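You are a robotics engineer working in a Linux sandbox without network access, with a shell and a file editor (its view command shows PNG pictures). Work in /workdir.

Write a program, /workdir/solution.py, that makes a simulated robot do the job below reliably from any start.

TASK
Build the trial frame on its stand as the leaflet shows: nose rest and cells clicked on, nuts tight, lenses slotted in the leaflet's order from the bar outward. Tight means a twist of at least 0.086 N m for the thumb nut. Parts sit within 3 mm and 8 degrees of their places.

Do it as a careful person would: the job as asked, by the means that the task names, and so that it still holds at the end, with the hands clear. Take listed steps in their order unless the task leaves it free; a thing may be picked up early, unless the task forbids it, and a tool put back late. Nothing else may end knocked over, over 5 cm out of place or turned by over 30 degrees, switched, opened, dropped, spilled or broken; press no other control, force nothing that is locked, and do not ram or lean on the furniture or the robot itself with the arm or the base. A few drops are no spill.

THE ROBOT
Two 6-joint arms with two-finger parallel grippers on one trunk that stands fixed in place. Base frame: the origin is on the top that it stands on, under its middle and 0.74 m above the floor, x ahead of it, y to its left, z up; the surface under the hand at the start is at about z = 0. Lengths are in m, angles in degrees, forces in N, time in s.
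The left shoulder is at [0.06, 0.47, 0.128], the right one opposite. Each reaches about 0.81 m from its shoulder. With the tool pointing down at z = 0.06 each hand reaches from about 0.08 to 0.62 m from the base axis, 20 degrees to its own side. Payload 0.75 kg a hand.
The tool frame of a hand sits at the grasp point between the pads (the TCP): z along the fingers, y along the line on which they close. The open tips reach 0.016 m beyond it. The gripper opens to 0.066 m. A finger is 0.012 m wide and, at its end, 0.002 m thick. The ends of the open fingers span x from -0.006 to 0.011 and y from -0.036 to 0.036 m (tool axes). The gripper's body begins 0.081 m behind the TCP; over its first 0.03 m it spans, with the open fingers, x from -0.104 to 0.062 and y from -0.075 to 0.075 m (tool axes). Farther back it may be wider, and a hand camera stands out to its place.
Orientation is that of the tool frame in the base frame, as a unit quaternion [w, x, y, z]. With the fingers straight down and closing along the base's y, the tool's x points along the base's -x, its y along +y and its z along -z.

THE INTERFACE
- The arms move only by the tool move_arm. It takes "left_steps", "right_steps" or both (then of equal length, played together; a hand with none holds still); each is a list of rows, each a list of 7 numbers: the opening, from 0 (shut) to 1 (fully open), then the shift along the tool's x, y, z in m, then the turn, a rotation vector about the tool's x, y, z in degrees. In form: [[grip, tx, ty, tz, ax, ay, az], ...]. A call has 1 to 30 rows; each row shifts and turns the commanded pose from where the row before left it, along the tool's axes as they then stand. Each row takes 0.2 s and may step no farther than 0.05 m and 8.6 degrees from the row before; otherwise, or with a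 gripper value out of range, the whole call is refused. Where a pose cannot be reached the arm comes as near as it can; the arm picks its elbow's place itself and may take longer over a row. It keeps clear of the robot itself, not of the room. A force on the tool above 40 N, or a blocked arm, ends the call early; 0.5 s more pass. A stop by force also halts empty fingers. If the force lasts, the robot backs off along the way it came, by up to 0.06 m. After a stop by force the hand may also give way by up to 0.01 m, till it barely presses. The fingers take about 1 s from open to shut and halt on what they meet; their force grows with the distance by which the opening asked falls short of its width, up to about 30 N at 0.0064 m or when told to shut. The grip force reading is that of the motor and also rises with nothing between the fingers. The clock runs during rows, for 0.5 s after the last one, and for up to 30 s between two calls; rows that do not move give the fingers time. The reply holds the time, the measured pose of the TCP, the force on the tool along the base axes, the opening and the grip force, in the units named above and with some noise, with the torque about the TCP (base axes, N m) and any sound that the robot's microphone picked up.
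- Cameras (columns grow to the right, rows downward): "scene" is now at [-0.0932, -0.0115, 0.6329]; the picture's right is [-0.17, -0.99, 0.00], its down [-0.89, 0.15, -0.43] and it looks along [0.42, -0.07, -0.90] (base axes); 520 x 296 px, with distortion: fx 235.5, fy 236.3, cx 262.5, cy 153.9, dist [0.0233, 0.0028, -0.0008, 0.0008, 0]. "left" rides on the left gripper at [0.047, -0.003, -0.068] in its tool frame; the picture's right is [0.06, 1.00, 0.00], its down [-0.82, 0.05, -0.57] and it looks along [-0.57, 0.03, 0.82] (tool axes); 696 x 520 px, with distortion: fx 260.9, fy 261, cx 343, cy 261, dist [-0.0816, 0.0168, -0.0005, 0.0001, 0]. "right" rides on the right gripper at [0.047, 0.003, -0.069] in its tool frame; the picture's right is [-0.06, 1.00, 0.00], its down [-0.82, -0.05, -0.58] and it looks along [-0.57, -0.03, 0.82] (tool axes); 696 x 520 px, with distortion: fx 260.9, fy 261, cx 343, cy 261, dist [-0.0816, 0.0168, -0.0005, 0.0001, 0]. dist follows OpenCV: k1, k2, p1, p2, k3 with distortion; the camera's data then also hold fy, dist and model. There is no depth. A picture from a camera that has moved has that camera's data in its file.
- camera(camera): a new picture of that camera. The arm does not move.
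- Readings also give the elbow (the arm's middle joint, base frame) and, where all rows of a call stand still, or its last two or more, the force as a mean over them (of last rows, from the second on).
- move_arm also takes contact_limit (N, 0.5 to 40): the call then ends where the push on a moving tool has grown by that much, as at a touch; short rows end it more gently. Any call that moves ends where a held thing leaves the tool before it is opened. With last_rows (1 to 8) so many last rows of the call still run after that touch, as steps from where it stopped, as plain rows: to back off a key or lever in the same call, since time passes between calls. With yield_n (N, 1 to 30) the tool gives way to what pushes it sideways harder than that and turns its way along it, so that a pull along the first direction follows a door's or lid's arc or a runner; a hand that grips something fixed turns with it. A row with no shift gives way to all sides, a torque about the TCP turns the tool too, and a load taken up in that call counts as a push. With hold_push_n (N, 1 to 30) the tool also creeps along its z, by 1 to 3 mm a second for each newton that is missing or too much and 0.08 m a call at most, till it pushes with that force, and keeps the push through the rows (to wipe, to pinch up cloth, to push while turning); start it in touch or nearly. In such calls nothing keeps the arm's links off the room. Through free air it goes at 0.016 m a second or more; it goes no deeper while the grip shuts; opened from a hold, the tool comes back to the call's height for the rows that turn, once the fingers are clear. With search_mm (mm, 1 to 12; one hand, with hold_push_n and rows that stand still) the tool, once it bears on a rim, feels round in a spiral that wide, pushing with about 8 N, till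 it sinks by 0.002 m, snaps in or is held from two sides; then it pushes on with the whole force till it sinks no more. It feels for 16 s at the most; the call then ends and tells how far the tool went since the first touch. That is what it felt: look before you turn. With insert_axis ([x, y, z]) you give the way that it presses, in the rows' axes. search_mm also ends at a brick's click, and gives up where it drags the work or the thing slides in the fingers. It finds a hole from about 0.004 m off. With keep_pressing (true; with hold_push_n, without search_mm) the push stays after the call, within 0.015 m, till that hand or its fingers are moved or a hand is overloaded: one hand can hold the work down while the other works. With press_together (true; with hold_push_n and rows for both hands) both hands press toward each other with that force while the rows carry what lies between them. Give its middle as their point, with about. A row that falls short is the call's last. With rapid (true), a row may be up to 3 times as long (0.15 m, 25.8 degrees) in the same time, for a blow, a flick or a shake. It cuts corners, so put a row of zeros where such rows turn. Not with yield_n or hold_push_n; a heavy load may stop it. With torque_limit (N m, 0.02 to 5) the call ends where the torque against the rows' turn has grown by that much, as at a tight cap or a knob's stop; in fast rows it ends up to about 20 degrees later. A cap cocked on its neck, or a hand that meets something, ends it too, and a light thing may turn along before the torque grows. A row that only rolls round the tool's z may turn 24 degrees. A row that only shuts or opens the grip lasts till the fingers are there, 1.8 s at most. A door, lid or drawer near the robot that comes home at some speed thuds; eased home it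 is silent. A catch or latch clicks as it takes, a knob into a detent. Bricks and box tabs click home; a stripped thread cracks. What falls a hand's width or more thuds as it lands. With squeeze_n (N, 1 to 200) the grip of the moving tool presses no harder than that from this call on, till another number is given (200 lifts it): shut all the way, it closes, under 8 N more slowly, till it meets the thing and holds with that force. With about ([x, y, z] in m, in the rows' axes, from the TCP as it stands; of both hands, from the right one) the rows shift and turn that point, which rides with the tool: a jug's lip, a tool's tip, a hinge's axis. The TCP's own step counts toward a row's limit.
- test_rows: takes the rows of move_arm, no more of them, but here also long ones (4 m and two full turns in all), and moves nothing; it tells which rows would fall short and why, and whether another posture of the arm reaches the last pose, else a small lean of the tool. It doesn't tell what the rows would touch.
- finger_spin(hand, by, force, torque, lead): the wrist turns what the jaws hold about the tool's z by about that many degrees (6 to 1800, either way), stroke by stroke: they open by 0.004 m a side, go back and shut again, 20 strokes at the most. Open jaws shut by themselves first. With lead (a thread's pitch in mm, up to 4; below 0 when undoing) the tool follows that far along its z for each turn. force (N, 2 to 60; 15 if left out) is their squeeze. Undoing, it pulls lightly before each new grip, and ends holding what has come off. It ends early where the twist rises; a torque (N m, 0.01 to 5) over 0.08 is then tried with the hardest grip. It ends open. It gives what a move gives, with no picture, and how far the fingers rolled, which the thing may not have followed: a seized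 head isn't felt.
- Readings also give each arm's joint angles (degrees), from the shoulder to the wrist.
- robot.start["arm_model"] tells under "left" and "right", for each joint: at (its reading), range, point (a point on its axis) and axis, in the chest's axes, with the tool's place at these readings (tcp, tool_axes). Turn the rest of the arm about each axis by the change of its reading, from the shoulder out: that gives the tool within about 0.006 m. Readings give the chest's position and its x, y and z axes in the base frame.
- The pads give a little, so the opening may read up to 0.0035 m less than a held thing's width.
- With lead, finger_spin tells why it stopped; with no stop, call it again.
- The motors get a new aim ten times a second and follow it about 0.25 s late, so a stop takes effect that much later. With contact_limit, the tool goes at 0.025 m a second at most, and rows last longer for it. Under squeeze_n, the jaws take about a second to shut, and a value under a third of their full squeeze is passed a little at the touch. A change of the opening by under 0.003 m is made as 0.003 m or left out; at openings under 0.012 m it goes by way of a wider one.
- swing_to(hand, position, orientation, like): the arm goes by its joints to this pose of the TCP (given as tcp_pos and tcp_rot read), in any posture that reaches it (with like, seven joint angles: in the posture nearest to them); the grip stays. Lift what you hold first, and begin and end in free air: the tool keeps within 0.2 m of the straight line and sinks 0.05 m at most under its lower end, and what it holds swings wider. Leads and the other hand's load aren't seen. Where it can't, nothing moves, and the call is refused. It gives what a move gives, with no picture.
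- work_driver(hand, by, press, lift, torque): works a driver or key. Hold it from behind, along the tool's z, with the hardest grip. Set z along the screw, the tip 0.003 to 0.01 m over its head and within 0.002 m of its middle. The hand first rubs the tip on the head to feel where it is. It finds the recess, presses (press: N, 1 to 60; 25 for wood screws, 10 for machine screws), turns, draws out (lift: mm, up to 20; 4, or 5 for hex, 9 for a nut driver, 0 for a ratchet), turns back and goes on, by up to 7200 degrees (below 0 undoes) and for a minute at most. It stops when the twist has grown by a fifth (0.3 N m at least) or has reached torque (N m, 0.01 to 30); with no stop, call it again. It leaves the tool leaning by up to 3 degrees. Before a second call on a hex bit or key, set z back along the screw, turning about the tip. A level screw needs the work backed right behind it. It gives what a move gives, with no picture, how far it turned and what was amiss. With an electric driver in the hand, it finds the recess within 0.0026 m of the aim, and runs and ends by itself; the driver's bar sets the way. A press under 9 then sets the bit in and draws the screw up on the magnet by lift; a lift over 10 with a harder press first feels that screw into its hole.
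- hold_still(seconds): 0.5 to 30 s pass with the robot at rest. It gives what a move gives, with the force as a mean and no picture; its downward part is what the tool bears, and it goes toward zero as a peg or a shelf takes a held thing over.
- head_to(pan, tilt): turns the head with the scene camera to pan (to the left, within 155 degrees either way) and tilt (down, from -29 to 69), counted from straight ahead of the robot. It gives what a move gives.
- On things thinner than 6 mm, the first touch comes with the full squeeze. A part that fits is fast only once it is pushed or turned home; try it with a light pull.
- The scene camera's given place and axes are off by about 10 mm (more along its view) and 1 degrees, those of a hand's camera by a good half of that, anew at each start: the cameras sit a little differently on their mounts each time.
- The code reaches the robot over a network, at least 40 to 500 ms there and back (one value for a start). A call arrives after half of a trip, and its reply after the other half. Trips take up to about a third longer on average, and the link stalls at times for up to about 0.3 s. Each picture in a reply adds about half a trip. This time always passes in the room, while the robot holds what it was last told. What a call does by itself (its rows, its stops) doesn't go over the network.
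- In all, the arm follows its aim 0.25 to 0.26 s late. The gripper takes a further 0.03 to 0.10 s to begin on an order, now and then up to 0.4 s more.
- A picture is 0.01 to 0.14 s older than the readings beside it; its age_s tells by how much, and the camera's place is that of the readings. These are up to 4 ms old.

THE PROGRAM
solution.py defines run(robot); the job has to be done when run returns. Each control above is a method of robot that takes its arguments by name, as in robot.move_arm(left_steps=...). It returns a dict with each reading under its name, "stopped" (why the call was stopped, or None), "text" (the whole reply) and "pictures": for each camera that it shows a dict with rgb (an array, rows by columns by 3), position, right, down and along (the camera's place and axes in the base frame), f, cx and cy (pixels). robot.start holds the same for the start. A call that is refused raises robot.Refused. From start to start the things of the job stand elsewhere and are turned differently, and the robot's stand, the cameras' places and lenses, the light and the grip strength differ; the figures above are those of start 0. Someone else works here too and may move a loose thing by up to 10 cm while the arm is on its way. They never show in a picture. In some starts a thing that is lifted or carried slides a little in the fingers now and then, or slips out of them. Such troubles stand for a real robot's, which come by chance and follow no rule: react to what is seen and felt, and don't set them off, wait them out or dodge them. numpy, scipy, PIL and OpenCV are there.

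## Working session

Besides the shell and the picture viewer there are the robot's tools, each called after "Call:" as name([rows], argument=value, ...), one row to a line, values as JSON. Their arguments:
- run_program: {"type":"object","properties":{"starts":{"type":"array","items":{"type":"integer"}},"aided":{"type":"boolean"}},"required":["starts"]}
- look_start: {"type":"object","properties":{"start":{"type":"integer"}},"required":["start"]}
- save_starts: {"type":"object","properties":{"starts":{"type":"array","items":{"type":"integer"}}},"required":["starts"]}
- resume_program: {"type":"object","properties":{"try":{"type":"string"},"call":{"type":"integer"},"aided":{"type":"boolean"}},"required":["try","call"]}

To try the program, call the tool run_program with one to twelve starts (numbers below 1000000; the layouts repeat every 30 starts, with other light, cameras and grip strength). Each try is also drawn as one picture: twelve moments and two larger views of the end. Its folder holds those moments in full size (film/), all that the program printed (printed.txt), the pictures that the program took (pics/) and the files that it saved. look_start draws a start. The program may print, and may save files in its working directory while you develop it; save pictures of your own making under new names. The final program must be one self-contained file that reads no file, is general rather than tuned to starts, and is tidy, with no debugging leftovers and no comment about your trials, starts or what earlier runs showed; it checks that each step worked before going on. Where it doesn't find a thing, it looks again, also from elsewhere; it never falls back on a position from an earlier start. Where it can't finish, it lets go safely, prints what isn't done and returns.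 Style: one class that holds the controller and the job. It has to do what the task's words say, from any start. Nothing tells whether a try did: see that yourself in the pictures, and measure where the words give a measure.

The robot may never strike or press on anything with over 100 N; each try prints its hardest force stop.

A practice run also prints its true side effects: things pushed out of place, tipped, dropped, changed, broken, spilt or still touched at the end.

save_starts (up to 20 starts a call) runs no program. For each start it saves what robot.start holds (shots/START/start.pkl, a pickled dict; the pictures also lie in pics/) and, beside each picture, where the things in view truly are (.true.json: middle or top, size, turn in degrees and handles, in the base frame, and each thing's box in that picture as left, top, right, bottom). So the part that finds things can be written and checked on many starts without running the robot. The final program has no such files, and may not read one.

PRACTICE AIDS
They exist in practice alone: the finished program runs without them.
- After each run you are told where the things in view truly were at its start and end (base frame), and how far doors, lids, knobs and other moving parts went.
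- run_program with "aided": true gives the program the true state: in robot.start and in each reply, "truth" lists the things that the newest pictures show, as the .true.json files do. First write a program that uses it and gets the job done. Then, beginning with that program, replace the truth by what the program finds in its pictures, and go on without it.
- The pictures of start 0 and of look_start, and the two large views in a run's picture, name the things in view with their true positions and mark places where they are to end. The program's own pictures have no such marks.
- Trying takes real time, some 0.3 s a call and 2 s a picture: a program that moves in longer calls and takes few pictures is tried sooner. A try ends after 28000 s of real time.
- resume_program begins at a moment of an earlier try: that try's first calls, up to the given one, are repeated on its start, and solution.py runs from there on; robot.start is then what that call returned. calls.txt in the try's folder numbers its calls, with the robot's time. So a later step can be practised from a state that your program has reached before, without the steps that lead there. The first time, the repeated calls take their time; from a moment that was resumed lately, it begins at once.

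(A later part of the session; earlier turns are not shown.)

```bash
cd /workdir && wc -l src/*.py && ls
```

```text
   232 src/a_geom.py
   104 src/b_models.py
   329 src/c_vision.py
   190 src/d_arms.py
   145 src/e_things.py
   262 src/f_control.py
   167 src/g_look.py
   105 src/h_travel.py
   185 src/i_find.py
   187 src/j_plan.py
   307 src/k_hands.py
    87 src/l_job.py
  2300 total
build.sh
c.sh
dev.py
ins.py
lg.sh
lib.py
my
nl.sh
old
pics
rp.py
runs
shots
solution.py
src
start0
t1.py
t2.py
t3.py
t4.py
t5.py
t6.py
t7.py
t8.py
t9.py
tr.py
v.py
x_exp.py
x_log.py
x_survey.py
x_trim.py
```

```bash
cd /workdir && cat src/k_hands.py
```

```text
    # -- Handling the parts ----------------------------------------------------------------------

    def hover(self, arm, tool):
        """Travel to straight above a pose, with the hand and its load over the top of things."""
        height = max(30, CEILING - 10 - carry(tool, self.extent(arm))[:, 2].min())
        self.travel(arm, self.posture(arm, lifted(tool, height)))

    def glide(self, arm, tool, pace=12.0):
        self.follow(arm, self.line_to(arm, tool), pace)

    def back_off(self, arm, direction, distance):
        """Move straight away from something, whatever the commanded pose is."""
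        self.move(arm, self.line_to(arm, pose(distance * direction) @ self.place_of(arm)), 10, learn=False)

    def see(self, arm, thing, *others):
        """Look at a part or a plate that has to show, and to be where it was; the hand's load has to show too."""
        def middle():
            return inv(self.place_of(arm)) @ self.place_of(thing) @ pose(thing.shape.middle)

        was = middle()
        view = self.look(arm, thing, *others)
        for wanted in thing, arm.load:
            # A lens in the hand is seen edge on, if at all; the fingers' opening vouches for it.
            felt = wanted and wanted is arm.load and wanted.kind == 'lens' and abs(arm.opening - arm.bite) < 0.7
            if wanted and wanted not in view.seen and not felt:
                wanted.examined = False
                raise Setback(f'the {wanted.name} does not show')
        shift, turn = np.linalg.norm(np.split(gap(middle(), was), 2), axis=1)
        if thing is not arm.load and (shift > 12 or (turn > 12 and thing.kind != 'nut')):
            raise Setback(f'the {thing.name} has moved')
        return view

    def approach(self, arm, target, along, keys, things, tolerance, aside=np.zeros(3)):
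        """Bring the tool exactly to a pose from a little way off, looking first. The target gives that pose."""
        def before(distance, share=0):
            return pose(share * aside - distance * along) @ target()

        for attempt in range(4):
            trim = arm.trim if attempt else np.zeros(6)
            self.glide(arm, before(16, 1), 10)
            if attempt == 0:
                self.see(arm, *things)
            arm.trim = trim
            for distance, share in (12, 0.3), (8.5, 0), (5.5, 0), (2.5, 0), (0, 0):
                self.check(arm, self.inch(arm, before(distance, share), keys.mean(0), along))
            if np.linalg.norm(self.aside(arm, target(), keys, along), axis=1).max() < tolerance + 0.25 * attempt:
                return
        raise Setback(f'the {arm.name} hand does not come into line')

    def lower(self, arm, tool, key, depth, up=EZ):
        """Go on down to some depth below a pose, or till the hand bears on something or a clip snaps.

        Gives how high above the pose the key point of the tool stays.
        """
        def height(place):
            return (carry(place, key) - carry(tool, key)) @ up

        asked, here = height(links(arm.name, arm.wanted, arm.errors)[-1]), height(self.place_of(arm))
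        arm.free, self.touched = arm.force, True
        while here > 0.4 - depth and asked > here - 9 and 'snap' not in self.heard:
            asked -= np.clip(here + depth, 0.8, 3)
            stopped = self.inch(arm, pose(asked * up) @ tool, key, -up)
            last, here = here, height(self.place_of(arm))
            self.note('lower', float(asked), float(here), arm.force, FrameBuilder.aside(self, arm, tool, key[None], up)[0])
            if stopped or ((arm.force - arm.free) @ up > 6 and last - here < 0.8):
                break
        return here

    def press(self, arm, key, most, travel):
        """Press down ever harder, with no push to the side, till a clip snaps or the hand has sunk by some way."""
        def height():
            return carry(self.place_of(arm), key)[2]

        top = height()
        for _ in range(16):
            spare = most - np.linalg.norm(arm.force)
            if spare < 0 or height() < top - travel or 'snap' in self.heard or not arm.sure:
                break
            more = np.r_[0.5 * (arm.force - arm.free)[:2], -min(4, spare + 1.5)]
            self.send(arm, [arm.aim + yielding(arm.name, arm.q, key, more)])
            self.note('press', float(height() - top), arm.force)

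    def take_hold(self, arm, thing, grasp):
        """Shut the fingers on a part, which they turn and centre between them."""
        self.set_grip(arm, 0)
        if not max(0.8, grasp.width - 4.5) < arm.opening < grasp.width + 1.5:
            raise Setback(f'the {thing.name} is not between the fingers as it should be')
        local, pinch = inv(self.place_of(arm)) @ self.place_of(thing), carry(grasp.tool, BITE)
        axis = local[:3, :3] @ grasp.tool[:3, 1]
        turned = rot(unit(np.cross(axis, EY)) * angle_between(axis, EY)) @ local[:3, :3]
        local = pose(carry(local, pinch) * (1, 0, 1), turned) @ pose(-pinch)
        self.put(thing, arm, self.place_of(arm) @ local, 'held')
        self.loosen(thing, (1, 0.4, 1, 1, 3, 1.5))
        arm.load, arm.bite, thing.width, thing.examined = thing, arm.opening, grasp.width, True

    def let_go(self, arm, opening):
        self.relax(arm)
        arm.load = None
        self.set_grip(arm, opening)
        self.back_off(arm, EZ, 35)

    def pick(self, arm, thing, grasp, turn, opening):
        def target():
            return self.place_of(thing) @ grasp.tool

        self.lay(thing, self.place_of(thing) @ turn)
        thing.failed.append((arm, grasp))
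        arm.grip = opening / 66
        self.hover(arm, target())
        self.see(arm, thing)
        self.approach(arm, lambda: lifted(target(), 2), -EZ, BITE[None], [thing], 1.2)
        thing.examined = False
        # Where the fingertips have to come close to the top that the part lies on, they feel for that top.
        spare = self.headroom(target(), opening)
        if self.lower(arm, target(), BITE, 3 if spare < 1 else 0) > 3:
            raise Setback(f'the fingers do not get down beside the {thing.name}')
        self.relax(arm)
        self.take_hold(arm, thing, grasp)
        self.back_off(arm, EZ, 25)
        self.see(arm, thing)
        thing.failed.pop()

    def hand_over(self, thing, grasp, place):
        giver = thing.parent
        taker = self.other(giver)

        def target():
            return self.place_of(thing) @ grasp.tool

        self.travel(giver, joints_for(giver.name, place @ inv(thing.local), giver.errors))
        self.loosen(thing, CARRIED)
        self.see(giver, thing)
        taker.grip = min(66, grasp.width + 12) / 66
        self.travel(taker, joints_for(taker.name, target() @ pose((0, 0, -STAND_OFF)), taker.errors), beside=True)
        width = thing.width
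        try:
            self.see(taker, thing)
            self.glide(taker, target() @ pose((0, 0, -40)))
            self.see(taker, thing)
            self.approach(taker, target, target()[:3, 2], BITE[None], [thing], 1.2)
            self.take_hold(taker, thing, grasp)
        except Setback:
            thing.failed.append((taker, grasp))
            self.set_grip(taker, grasp.width + 12)
            self.back_off(taker, -self.place_of(taker)[:3, 2], STAND_OFF / 2)
            raise
        giver.load = None
        self.set_grip(giver, width + 10)
        self.back_off(giver, -self.place_of(giver)[:3, 2], STAND_OFF)
        self.see(taker, thing)

    def lay_down(self, arm, thing, place):
        """Put a part down on the bench, to take it anew."""
        def target():
            return place @ inv(thing.local)

        self.hover(arm, target())
        self.loosen(thing, CARRIED)
        self.see(arm, thing)
        self.glide(arm, lifted(target(), 9))
        self.lower(arm, target(), BITE, 4)
        self.lay(thing, place)
        self.let_go(arm, thing.width + 12)
        thing.examined = thing in self.look(arm, thing).seen

    def set_aside(self, arm):
        """Put down on a bare spot, by feel, what a hand holds in a way that is not known."""
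        thing, spot = arm.load, self.bare_spots(arm.load)[0]
        self.travel(arm, self.viewpoint(arm, spot, 150, tilts=(9,))[1])
        tool = lifted(self.place_of(arm), 19 - self.place_of(arm)[2, 3])
        self.glide(arm, lifted(tool, min(2 * thing.shape.radius, CEILING - 30)))
        self.lower(arm, tool, BITE, 0)
        self.lose(thing)
        self.let_go(arm, thing.width + 20)

    # -- Fitting the parts -----------------------------------------------------------------------

    def see_seat(self, arm, thing):
        """Look at the place where a part goes. The bar is free to roll a little in its pockets."""
        bar = self.parts[0]
        if thing is bar:
            self.see(arm, self.stand)
            return
        self.loosen(bar, (0.1, 0.2, 0, 1.5, 0, 0))
        view = self.see(arm, self.stand, thing.base, bar, thing)
        sound = self.seated(bar) if bar in view.seen else self.fit(view, bar).count < 200
        if self.touched and not sound:
            bar.examined = self.touched = False
            raise Setback('the bar is not as it was')

    def rises(self, thing):
        """How high each of the spots on top of a part stands above where it belongs."""
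        tops = SEATS[thing.kind].tops
        return (carry(inv(self.goal_of(thing)) @ self.place_of(thing), tops) - tops)[:, 2]

    def seated(self, thing):
        shift, turn = self.misfit(thing, self.place_of(thing))
        return np.linalg.norm(shift) < 2.6 and turn < 7 and self.rises(thing).max() < 2.4

    def expect_seated(self, thing, height):
        self.put(thing, thing.base, self.goal_of(thing) @ pose(height * EZ), 'placed')
        self.loosen(thing, SEATS[thing.kind].play)

    def insert(self, arm, thing, offset, opening):
        """Bring the part in the hand onto its seat, or to an offset from that, and let it go."""
        seat, beside = SEATS[thing.kind], DITHER[thing.misses % len(DITHER)]
        entry = seat.entry - offset[2, 3]

        def target(height=0.0):
            return self.goal_of(thing) @ pose((*beside, height)) @ offset @ inv(thing.local)

        self.hover(arm, target(entry))
        self.loosen(thing, CARRIED)
        self.see_seat(arm, thing)
        keys, (_, back, up) = carry(thing.local, seat.keys), self.goal_of(thing)[:3, :3].T
        self.approach(arm, lambda: target(entry + 1.5), -up, keys, [self.stand, thing.base], 0.8, seat.behind * back)
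        height = self.lower(arm, target(), keys.mean(0), 0 if seat.drop else 3, up)
        if height > seat.catch:
            self.loosen(thing, CARRIED)
            self.look(arm, thing.base)
            height = gap(self.place_of(thing), self.goal_of(thing) @ offset)[:3] @ up
        if height > seat.catch:
            thing.misses += 1
            raise Setback(f'the {thing.name} does not go in')
        over_seat = np.linalg.norm(carry(inv(thing.local), BITE)[:2]) < 5
        if thing.kind in CLIPS and over_seat and angle_between(self.place_of(arm)[:3, 2], -EZ) < 20:
            self.press(arm, carry(thing.local, (0, 0, 0)), 24, 3.5)
        thing.done = thing.kind in CLIPS and 'snap' in self.heard
        self.expect_seated(thing, 0 if thing.done else seat.left)
        self.let_go(arm, opening)
        self.check_fit(arm, thing)

    def check_fit(self, arm, thing):
        """See how a part sits once the hand has left it."""
        view = self.look(arm, thing.base, thing)
        self.note('sits', thing in view.seen, *self.misfit(thing, self.place_of(thing)), self.rises(thing))
        thing.examined = thing.done or (thing in view.seen and self.in_seat(thing, self.place_of(thing)))
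        if thing.examined and thing.kind not in FASTENED and self.seated(thing):
            thing.done = True

    def come_down_on(self, thing, spot, key, width, opening, upright):
        """Bring a point of an empty hand to just above a spot of a part that is on its seat."""
        arm, local = self.stance(thing, spot, key, width, upright)

        def target(height=0.0):
            return self.goal_of(thing) @ pose((height + self.rises(thing).max()) * EZ) @ local

        arm.grip = opening / 66
        self.hover(arm, target())
        self.see_seat(arm, thing)
        self.approach(arm, lambda: target(3), -EZ, key[None], [self.stand, thing.base, thing], 0.8)
        return arm, target()

    def push_home(self, thing):
        """Press a part down with the shut fingers."""
        rises = self.rises(thing)
        arm, tool = self.come_down_on(thing, SEATS[thing.kind].tops[rises.argmax()], TIP, 0, 0, 1)
        rise = self.rises(thing).max()
        rise += self.lower(arm, tool, TIP, rise + 3.5)
        if thing.kind in CLIPS:
            self.press(arm, TIP, 36, rise + 3)
        thing.done = 'snap' in self.heard if thing.kind in CLIPS else abs(rise) < 2.4 and np.sum(rises > 2.4) < 2
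        self.expect_seated(thing, 0)
        self.relax(arm)
        self.back_off(arm, EZ, 35)
        self.check_fit(arm, thing)
        if not thing.done:
            raise Setback(f'the {thing.name} does not go home')

    def roll_range(self, arm):
        """By how much a hand can turn about its own axis, against the clock and with it."""
        def clear(angle):
            q = arm.q - SIDE[arm.name] * angle * np.eye(6)[5]
            return abs(q[5]) < 160 and self.room_gap(self.balls(arm, q)) > 3

        return [max([0, *itertools.takewhile(clear, range(0, 400 * way, 8 * way))], key=abs) for way in (-1, 1)]

    def twist_on(self, arm):
        """The twist that a hand puts on what it holds, with the clock."""
        return -arm.torque @ links(arm.name, arm.q)[-1][:3, 2]

    def tighten(self, thing):
        """Run a nut down by some strokes with a light grip; once it is down, tighten it with a firm one."""
        arm, tool = self.come_down_on(thing, (0, 0, 6), TIP * EZ, NUT_WIDTH, NUT_WIDTH + 10, 4)
        strokes = np.clip(round(self.rises(thing).max() / 0.58), 1, 3)
        self.lower(arm, tool, TIP * EZ, 0)
        self.relax(arm)
        back, forth = self.roll_range(arm)
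        self.roll(arm, NUT_WIDTH + 10, back)
        for _ in range(strokes):
            self.roll(arm, NUT_WIDTH - 2.5, forth - back)
            self.note('stroke', float(forth - back), float(arm.opening), f'{self.twist_on(arm):.3f}', arm.force, (inv(tool) @ self.place_of(arm) @ pose(TIP * EZ))[:3, 3] - TIP * EZ)
            if not NUT_WIDTH - 4 < arm.opening < NUT_WIDTH + 2:
                thing.examined = False
                raise Setback(f'the {thing.name} is not between the fingers')
            self.roll(arm, NUT_WIDTH + 10, back - forth)
        twists = []
        while strokes == 1 and len(twists) < 25 and not thing.done:
            self.roll(arm, 0, 1.5)
            twists.append(self.twist_on(arm))
            self.note('twist', f'{twists[-1]:.3f}', float(arm.q[5] - arm.aim[5]), float(arm.opening))
            thing.done = sum(twists[-2:]) > 2 * TIGHT
        self.set_grip(arm, NUT_WIDTH + 10)
        self.expect_seated(thing, max(0, self.rises(thing).max() - 0.58 * strokes))
        self.back_off(arm, EZ, 25)
        self.check_fit(arm, thing)
```

```bash
cd /workdir && cat src/l_job.py
```

```text
    # -- The job ---------------------------------------------------------------------------------

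    def add_parts(self):
        """The parts in the leaflet's order, each with the thing that it goes on and its pose there."""
        sides = (-1, 'left'), (1, 'right')
        bar = self.add_thing('bar', 'bar', self.stand, pose((0, -30, 76)))
        self.add_thing('nose rest', 'nose rest', bar, pose())
        cells = {side: self.add_thing(word + ' cell', 'cell', bar, pose((32 * side, 0, 0))) for side, word in sides}
        for (model, z), (side, word) in itertools.product((('side arm', 0), ('nut', 3)), sides):
            self.add_thing(f'{word} {model}', model, bar, pose((70 * side, 0, z)))
        for slot, side in itertools.product(range(3), cells):
            name = LENS_ORDER[side][slot] + ' lens'
            self.add_thing(name, name, cells[side], pose((0, -12.4 - 7 * slot, -36.3)))
        return self.things[len(self.plates):]

    def recover(self):
        """After a setback: let go of what is not held properly, and get the hands up and free."""
        for arm in self.arms:
            if arm.load and arm.opening < arm.bite - min(3, arm.bite / 2):
                self.lose(arm.load)
            if arm.load is None and 66 * arm.grip < arm.opening - 0.5:
                self.set_grip(arm, arm.opening + 8)
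            path = self.rise(arm, arm.q)
            if len(path) > 1:
                self.move(arm, path, 12, learn=False)

    def review_load(self, arm):
        """Have another look at a part that did not show in the hand, against the bare bench."""
        thing = arm.load
        view = self.look_at(self.bare_spots(thing)[0], 150, arms=[arm])
        thing.examined = view is not None and thing in view.seen
        if not thing.examined:
            self.set_aside(arm)

    def advance(self, thing):
        """Do the next thing that a part needs."""
        holder = next((arm for arm in self.arms if arm.load and arm.load is not thing), None)
        if not all(plate.examined for plate in self.plates):
            self.survey()
        elif thing.state == 'unseen':
            self.find(thing)
        elif thing.state == 'held' and not thing.examined:
            self.review_load(thing.parent)
        elif not thing.examined:
            self.examine(thing)
        elif holder:
            self.set_aside(holder)
        elif thing.state != 'placed':
            step = self.plan(thing)
            if step is None:
                self.note('NOWAY', thing.name)
                thing.examined, thing.steps = False, thing.steps + 3
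                if thing.state == 'held':
                    self.set_aside(thing.parent)
            else:
                step()
        elif thing.kind == 'nut':
            self.tighten(thing)
        else:
            self.push_home(thing)

    def work(self):
        """Go on with the first part that is not done, till there is none or one has taken too many steps."""
        while thing := next((part for part in self.parts if not (part.done and part.examined)), None):
            thing.steps, self.heard = thing.steps + 1, ''
            if thing.steps > MOST_STEPS:
                raise Setback(f'the {thing.name} could not be fitted')
            try:
                self.advance(thing)
            except Setback as setback:
                self.note('SETBACK', setback)
                self.recover()

    def check_frame(self):
        """Look over the finished frame from several sides."""
        views = self.look_around(carry(self.place_of(self.stand), (0, -25, 60)), 170, 3)
        for part in self.parts:
            fit = self.fit_in(views, part, self.place_of(part), LEEWAY['placed'])
            self.note('final', part.name, float(merit(fit)), fit.count, *self.misfit(part, fit.place))

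    def build(self):
        self.get_bearings()
        self.work()
        self.check_frame()
        for arm in self.arms:
            self.park(arm)
```

```bash
cd /workdir && cat src/a_geom.py src/b_models.py
```

```text
import functools
import heapq
import itertools
import math
from types import SimpleNamespace

import cv2
import numpy as np
from scipy.spatial import ConvexHull
from scipy.spatial.transform import Rotation


class Node(SimpleNamespace):
    """A record that equals only itself: an arm, a camera, a thing or a grasp."""
    __eq__, __ne__, __hash__ = object.__eq__, object.__ne__, object.__hash__


# ---------------------------------------------------------------------------
# Rigid motions. Lengths are in millimetres and angles in degrees throughout.
# ---------------------------------------------------------------------------

EX, EY, EZ = np.eye(3)
RAD = math.pi / 180


def unit(v):
    v = np.asarray(v, float)
    return v / np.maximum(np.linalg.norm(v, axis=-1, keepdims=True), 1e-12)


def rot(v):
    """Rotation matrix of a rotation vector."""
    return cv2.Rodrigues(np.asarray(v, float) * RAD)[0]


def rotvec(matrix):
    return Rotation.from_matrix(matrix[:3, :3]).as_rotvec(degrees=True)


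def pose(p=(0, 0, 0), turn=(0, 0, 0)):
    """4 x 4 pose from a position and a rotation vector or matrix."""
    out = np.eye(4)
    out[:3, :3] = rot(turn) if np.ndim(turn) == 1 else turn
    out[:3, 3] = p
    return out


def inv(a):
    return pose(-a[:3, :3].T @ a[:3, 3], a[:3, :3].T)


def carry(a, points):
    return np.asarray(points, float) @ a[:3, :3].T + a[:3, 3]


def twist(a):
    """Shift and rotation vector of a pose, as six numbers."""
    return np.r_[a[:3, 3], rotvec(a)]


def nudge(a, step):
    """A pose shifted and turned about its own origin, along the outer axes."""
    return pose(a[:3, 3] + step[:3], rot(step[3:]) @ a[:3, :3])


def stepped(a, step):
    """A pose shifted and turned along its own axes."""
    return a @ pose(step[:3], step[3:])


def gap(a, b):
    """The step that nudges pose b onto pose a."""
    return np.r_[a[:3, 3] - b[:3, 3], rotvec(a[:3, :3] @ b[:3, :3].T)]


def adjoint(a):
    """Carries a small motion (shift, turn) from the frame a into the frame that a is given in."""
    out = np.zeros((6, 6))
    out[:3, :3] = out[3:, 3:] = a[:3, :3]
    x, y, z = a[:3, 3] * RAD
    out[:3, 3:] = np.array([[0, -z, y], [z, 0, -x], [-y, x, 0]]) @ a[:3, :3]
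    return out


def scatter(frame, spread):
    """Covariance of small motions that have these spreads along and about the axes of a frame."""
    moves = adjoint(frame) * spread
    return moves @ moves.T


def lifted(a, dz):
    return pose((0, 0, dz)) @ a


def yaw_of(a):
    return math.degrees(math.atan2(a[1, 0], a[0, 0]))


def angle_between(a, b):
    return math.degrees(math.acos(np.clip(unit(a) @ unit(b), -1, 1)))


def wrap(angle):
    return (angle + 180) % 360 - 180


# ---------------------------------------------------------------------------
# Shapes: unions of convex solids, with sample points along their edges.
# ---------------------------------------------------------------------------

def box(x, y, z):
    return np.array(list(itertools.product(x, y, z)), float)


def prism(outline, span, axis=2):
    """Convex outline drawn out along an axis; the outline keeps the other axes' order."""
    return np.vstack([np.insert(np.asarray(outline, float), axis, s, axis=1) for s in span])


def circle(radius, centre=(0, 0), count=24):
    a = np.arange(count) * 2 * math.pi / count
    return np.c_[np.cos(a), np.sin(a)] * radius + centre


def ring(inner, outer, span, axis=2, centre=(0, 0), count=24):
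    a, b = circle(inner, centre, count), circle(outer, centre, count)
    return [prism([a[i - 1], a[i], b[i], b[i - 1]], span, axis) for i in range(count)]


def plate(half_x, half_y, radius, height):
    corners = box((radius - half_x, half_x - radius), (radius - half_y, half_y - radius), (0,))
    return prism(np.vstack([circle(radius, c[:2], 16) for c in corners]), (0, height))


def mirrored(solids, axis=0):
    flip = np.ones(3)
    flip[axis] = -1
    return list(solids) + [s * flip for s in solids]


def make_shape(parts):
    """A rigid thing made of convex solids, given as {material: [corner points, ...]}."""
    solids = [s for group in parts.values() for s in group]
    hulls = [ConvexHull(s) for s in solids]
    faces = [np.unique(h.equations.round(6) + 0.0, axis=0) for h in hulls]
    planes = np.zeros((len(faces), max(map(len, faces)), 4))
    planes[:, :, 3] = -1e6
    for k, f in enumerate(faces):
        planes[k, :len(f)] = f
    corners = np.vstack(solids)
    middle = (corners.min(0) + corners.max(0)) / 2
    shape = SimpleNamespace(
        solids=solids, planes=planes, middle=middle, radius=np.linalg.norm(corners - middle, axis=1).max(),
        low=np.array([s.min(0) for s in solids]), high=np.array([s.max(0) for s in solids]),
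        hull=corners[ConvexHull(corners).vertices])
    sample_edges(shape, hulls, [m for m, group in parts.items() for _ in group])
    shape.cloud = shape.point[np.unique((shape.point / 1.5).round(), axis=0, return_index=True)[1]]
    return shape


def sample_edges(shape, hulls, materials, spacing=0.8):
    """Give a shape points along its open edges, each with its tangent and its two faces' normals."""
    rows = []
    for hull, material in zip(hulls, materials):
        for f, (corners, others) in enumerate(zip(hull.simplices, hull.neighbors)):
            for k, g in enumerate(others):
                n1, n2 = hull.equations[f, :3], hull.equations[g, :3]
                if g < f or n1 @ n2 > 0.9999:
                    continue
                a, b = hull.points[np.delete(corners, k)]
                length = np.linalg.norm(b - a)
                count = max(1, round(length / spacing))
                same = np.r_[(b - a) / length, n1, n2, length / count, MATERIALS.index(material)]
                rows.append(np.c_[a + np.outer(np.arange(count) + 0.5, b - a) / count, np.tile(same, (count, 1))])
    point, tangent, n1, n2, rest = np.hsplit(np.vstack(rows), (3, 6, 9, 12))
    cosine = np.sum(n1 * n2, 1, keepdims=True)
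    # Directions that lead away from the edge along each of its two faces.
    t1, t2 = unit(n1 * cosine - n2), unit(n2 * cosine - n1)
    open1 = depth_in(shape, point + 0.03 * n1 + 0.15 * t1) <= 0
    open2 = depth_in(shape, point + 0.03 * n2 + 0.15 * t2) <= 0
    crease = (depth_in(shape, point + 0.1 * (n1 + n2)) > 0) & (open1 ^ open2)
    keep = (open1 & open2) | crease
    n1 = np.where((crease & open2)[:, None], n2, n1)
    n2 = np.where(crease[:, None], n1, n2)
    shape.point, shape.tangent, shape.n1, shape.n2 = point[keep], tangent[keep], n1[keep], n2[keep]
    shape.inward, shape.smooth = unit(t1 + t2)[keep], (~crease & (cosine[:, 0] > 0.9))[keep]
    shape.length, shape.material = rest[keep, 0], rest[keep, 1].astype(int)
    shape.rank = np.arange(keep.sum()) * 0.6180339887 % 1


def depth_in(shape, points, reach=0.0):
    """How far each point is inside a shape (negative outside, down to -reach)."""
    out = np.full(len(points), -reach - 1e-6)
    near = np.flatnonzero(np.all((points > shape.low.min(0) - reach) & (points < shape.high.max(0) + reach), 1))
    p = points[near, None]
    i, k = np.nonzero(np.all((p > shape.low - reach) & (p < shape.high + reach), 2))
    planes = shape.planes[k]
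    inside = -(np.einsum('nfk,nk->nf', planes[:, :, :3], points[near[i]]) + planes[:, :, 3]).max(1)
    np.maximum.at(out, near[i], inside)
    return out


def hidden_by(shape, eye, points):
    """Which of the points a shape hides from the eye."""
    hidden = np.zeros(len(points), bool)
    far = np.linalg.norm(points - eye, axis=1)
    ray = (points - eye) / far[:, None]
    centre = (shape.low + shape.high) / 2 - eye
    radius = np.linalg.norm(shape.high - shape.low, axis=1) / 2
    along = ray @ centre.T
    i, k = np.nonzero((np.sum(centre ** 2, 1) - along ** 2 < radius ** 2) & (along - radius < far[:, None]))
    slope = np.einsum('nfk,nk->nf', shape.planes[k, :, :3], ray[i])
    slope[np.abs(slope) < 1e-9] = 1e-9
    cross = -(shape.planes @ np.r_[eye, 1] + 0.05)[k] / slope
    enter = np.where(slope < 0, cross, 0).max(1)
    leave = np.where(slope > 0, cross, np.inf).min(1)
    hidden[i[(enter < leave) & (enter < far[i] - 0.3)]] = True
    return hidden


def resting_pose(shape, up):
    """The pose of a shape that lies on the level z = 0 with one of its directions up, over the origin."""
    axis = np.cross(up, EZ)
    turn = rot((unit(axis) if axis.any() else EX) * angle_between(up, EZ))
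    lowest = ((shape.hull - shape.middle) @ turn.T)[:, 2].min()
    return pose((0, 0, -lowest), turn) @ pose(-shape.middle)


MATERIALS = ['steel', 'teal', 'wood', 'dark', 'orange', 'brass', 'pale',
             'red', 'blue', 'yellow', 'green', 'white', 'black']


# ---------------------------------------------------------------------------
# The things of the job. In each, x runs along the bar, z is up and the front
# is toward -y, as they stand in the finished frame.
# ---------------------------------------------------------------------------

PLATE_TOP = 8


def moved(solids, by):
    return [s + np.array(by, float) for s in solids]


def wall(span, foot, top, heights, axis=0):
    """A wall drawn out along an axis that narrows from its foot to its top."""
    low, knee, high = heights
    return prism([(foot[0], low), (foot[1], low), (foot[1], knee), (top[1], high),
                  (top[0], high), (foot[0], knee)], span, axis)


def stand_solids():
    side = wall((60.3, 78.3), (5.5, 8.4), (6.6, 8.4), (64, 70, 72))
    front = [box((60.3, 81.6), (-8.4, 8.4), (8, 64)), *mirrored([side], 1),
             wall((-8.4, 8.4), (78.7, 81.6), (79.7, 81.6), (64, 70, 72), 1)]
    rear = [box((-7.8, 7.8), (-4.9, 4.9), (8, 76.3)),
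            *mirrored([wall((-4.9, 4.9), (5.2, 7.8), (6.1, 7.8), (76.3, 80.5, 82.3), 1)])]
    return {'teal': [plate(91.7, 79.7, 9.8, 8)]
            + mirrored(moved(front, (0, -30, 0)) + moved(rear, (70, 50, 0)))}


def parts_board_solids():
    posts = [box((48.2, 61.8), (y - 4.7, y + 4.7), (8, 70)) for y in (12, 78)]
    posts.append(box((60.2, 71.8), (-76.7, -67.3), (8, 54.3)))
    posts += [prism(circle(1.7, (2, y), 8), (8, 12)) for y in (-75, -35)]
    rest = [box((-7.9, 7.9), (75.1, 84.9), (8, 42)), *mirrored([box((5.6, 7.9), (75.1, 84.9), (42, 48))]),
            prism(circle(5.9), (8, 43)), prism(circle(1.7, count=8), (43, 46.5))]
    return {'wood': [plate(99.8, 99.8, 7.7, 8)],
            'steel': posts + moved(rest, (-42, -65, 0)) + moved(rest, (-80, -65, 0))}


def lens_board_solids():
    holder = mirrored([box((-21.5, 21.5), (2.7, 4.9), (8, 24.2))], 1)
    holder += mirrored([box((20.3, 21.5), (-2.7, 2.7), (8, 24.2))])
    rest = [box((-4.8, 4.8), (-8.4, 8.4), (8, 20)), *mirrored([box((-4.8, 4.8), (6, 8.4), (20, 24))], 1)]
    holders = [s for x in (-62, 0, 62) for y in (-8, -68) for s in moved(holder, (x, y, 0))]
    return {'wood': [plate(99.8, 99.8, 7.7, 8)], 'steel': holders + mirrored(moved(rest, (55, 62, 0)))}


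def bar_solids():
    stud = np.vstack([prism(circle(1.9, (70, 0), 16), (0, 8.8)), prism(circle(0.6, (70, 0), 16), (11,))])
    ribs = [box((x - 0.4, x + 0.4), (-4.8, 4.8), (0, 2.2)) for x in (7.9, 21.8, 42)]
    return {'dark': [box((-77.8, 77.8), (-4.9, 4.9), (-11.8, 0))], 'steel': mirrored([stud] + ribs)}


def clip_solids(half):
    return [box((-half, half), (-8.35, 8.35), (0, 4)), *mirrored([box((-half, half), (5.5, 8.35), (-11, 0))], 1)]


def cell_solids():
    jaw = [box((19.9, 22.9), (-31.3, -9), (-45, -33.1))]
    floor = [box((-8.2, 8.2), (-31.3, -9), (-58, -55.2))]
    for y in (-8.9, -15.9, -22.9, -29.9):
        jaw.append(wall((15.5, 19.9), (y - 1.4, y + 1.4), (y - 0.2, y + 0.2), (-45, -33.5, -31.2)))
        floor.append(wall((-6.6, 6.6), (y - 1.4, y + 1.4), (y - 0.2, y + 0.2), (-55.2, -53, -50.5)))
    hoop = ring(17, 23.3, (-9, -5.7), 1, (0, -35.7)) + [box((-7.8, 7.8), (-9, -5.7), (-14.5, -9))]
    return {'steel': clip_solids(7.8) + hoop + mirrored(jaw) + floor}


def nose_rest_solids():
    pad = carry(pose((5.85, 0, -33.3), (0, -30, 0)), box((-1.3, 1.3), (6.3, 19.6), (-7.6, 7.6)))
    return {'orange': clip_solids(5.9) + [prism(circle(5.15), (4, 11.8))],
            'steel': [box((-2.9, 2.9), (6, 9.3), (-27, -8.6))], 'pale': mirrored([pad])}


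def side_arm_solids():
    hook = carry(pose((0, 115.3, -9), (-46.5, 0, 0)), box((-2.85, 2.85), (-23, 23), (-3.8, 3.8)))
    return {'steel': ring(2.8, 6.5, (0, 3), count=16) + [box((-2.4, 2.4), (5, 23.5), (0, 3))],
            'dark': [box((-4.4, 4.4), (22.6, 99), (0.2, 9.6)), hook]}


def nut_solids():
    return {'brass': ring(2.35, 7.8, (3, 12)) + ring(2.35, 5.5, (0, 3))}


def lens_solids(colour):
    return {colour: ring(13.6, 18.85, (-1.35, 1.35), 1, count=32) + [box((-6.7, 6.7), (-1.35, 1.35), (17, 40.6))]}


def finger_solids():
    """The finger on the +y side of a shut hand, in the tool's frame."""
    def piece(*outline):
        return np.array([(x, y, z) for x, z in outline for y in (
            0.111 * (16 - z) - 0.33, np.interp(z, (-42, -35.5, 16), (25.5, 21.7, 1.7)))])

    bulge = [(19.43 + 7.75 * math.cos(a * RAD), -49.63 + 7.75 * math.sin(a * RAD))
             for a in (45, 25, 5, -15, -35, -55, -72)]
    front, back = [(8.23, 16), (11.93, -1), (19.42, -35.5)], [(-1.47, 16), (-7.97, -1), (-21.1, -35.5)]
    hole = [(2.07, -1), (8.58, -35.5), (9.89, -42.4), (18.86, -51.9), (20.2, -52.6), (17.63, -54.7),
            (-18.45, -54.7), (-11.1, -35.5)]
    neck, heel, toe = (18.9, -38), (-19.5, -58.1), (18.85, -58.1)
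    return [piece(*front[:2], *back[:2]), piece(*front[1:], *hole[:2]), piece(front[2], neck, *hole[1:3]),
            piece(neck, *bulge[:4], *hole[2:4]), piece(*bulge[3:], toe, *hole[3:5]), piece(toe, *hole[4:6]),
            piece(toe, heel, *hole[5:7]), piece(*back[1:], hole[0], hole[7]),
            piece(back[2], (-26.1, -48.6), (-26.9, -52), (-26.7, -54.6), heel, *hole[6:]),
            box((-19.5, 18.85), (7.9, 25.5), (-70.15, -58.1))]
```

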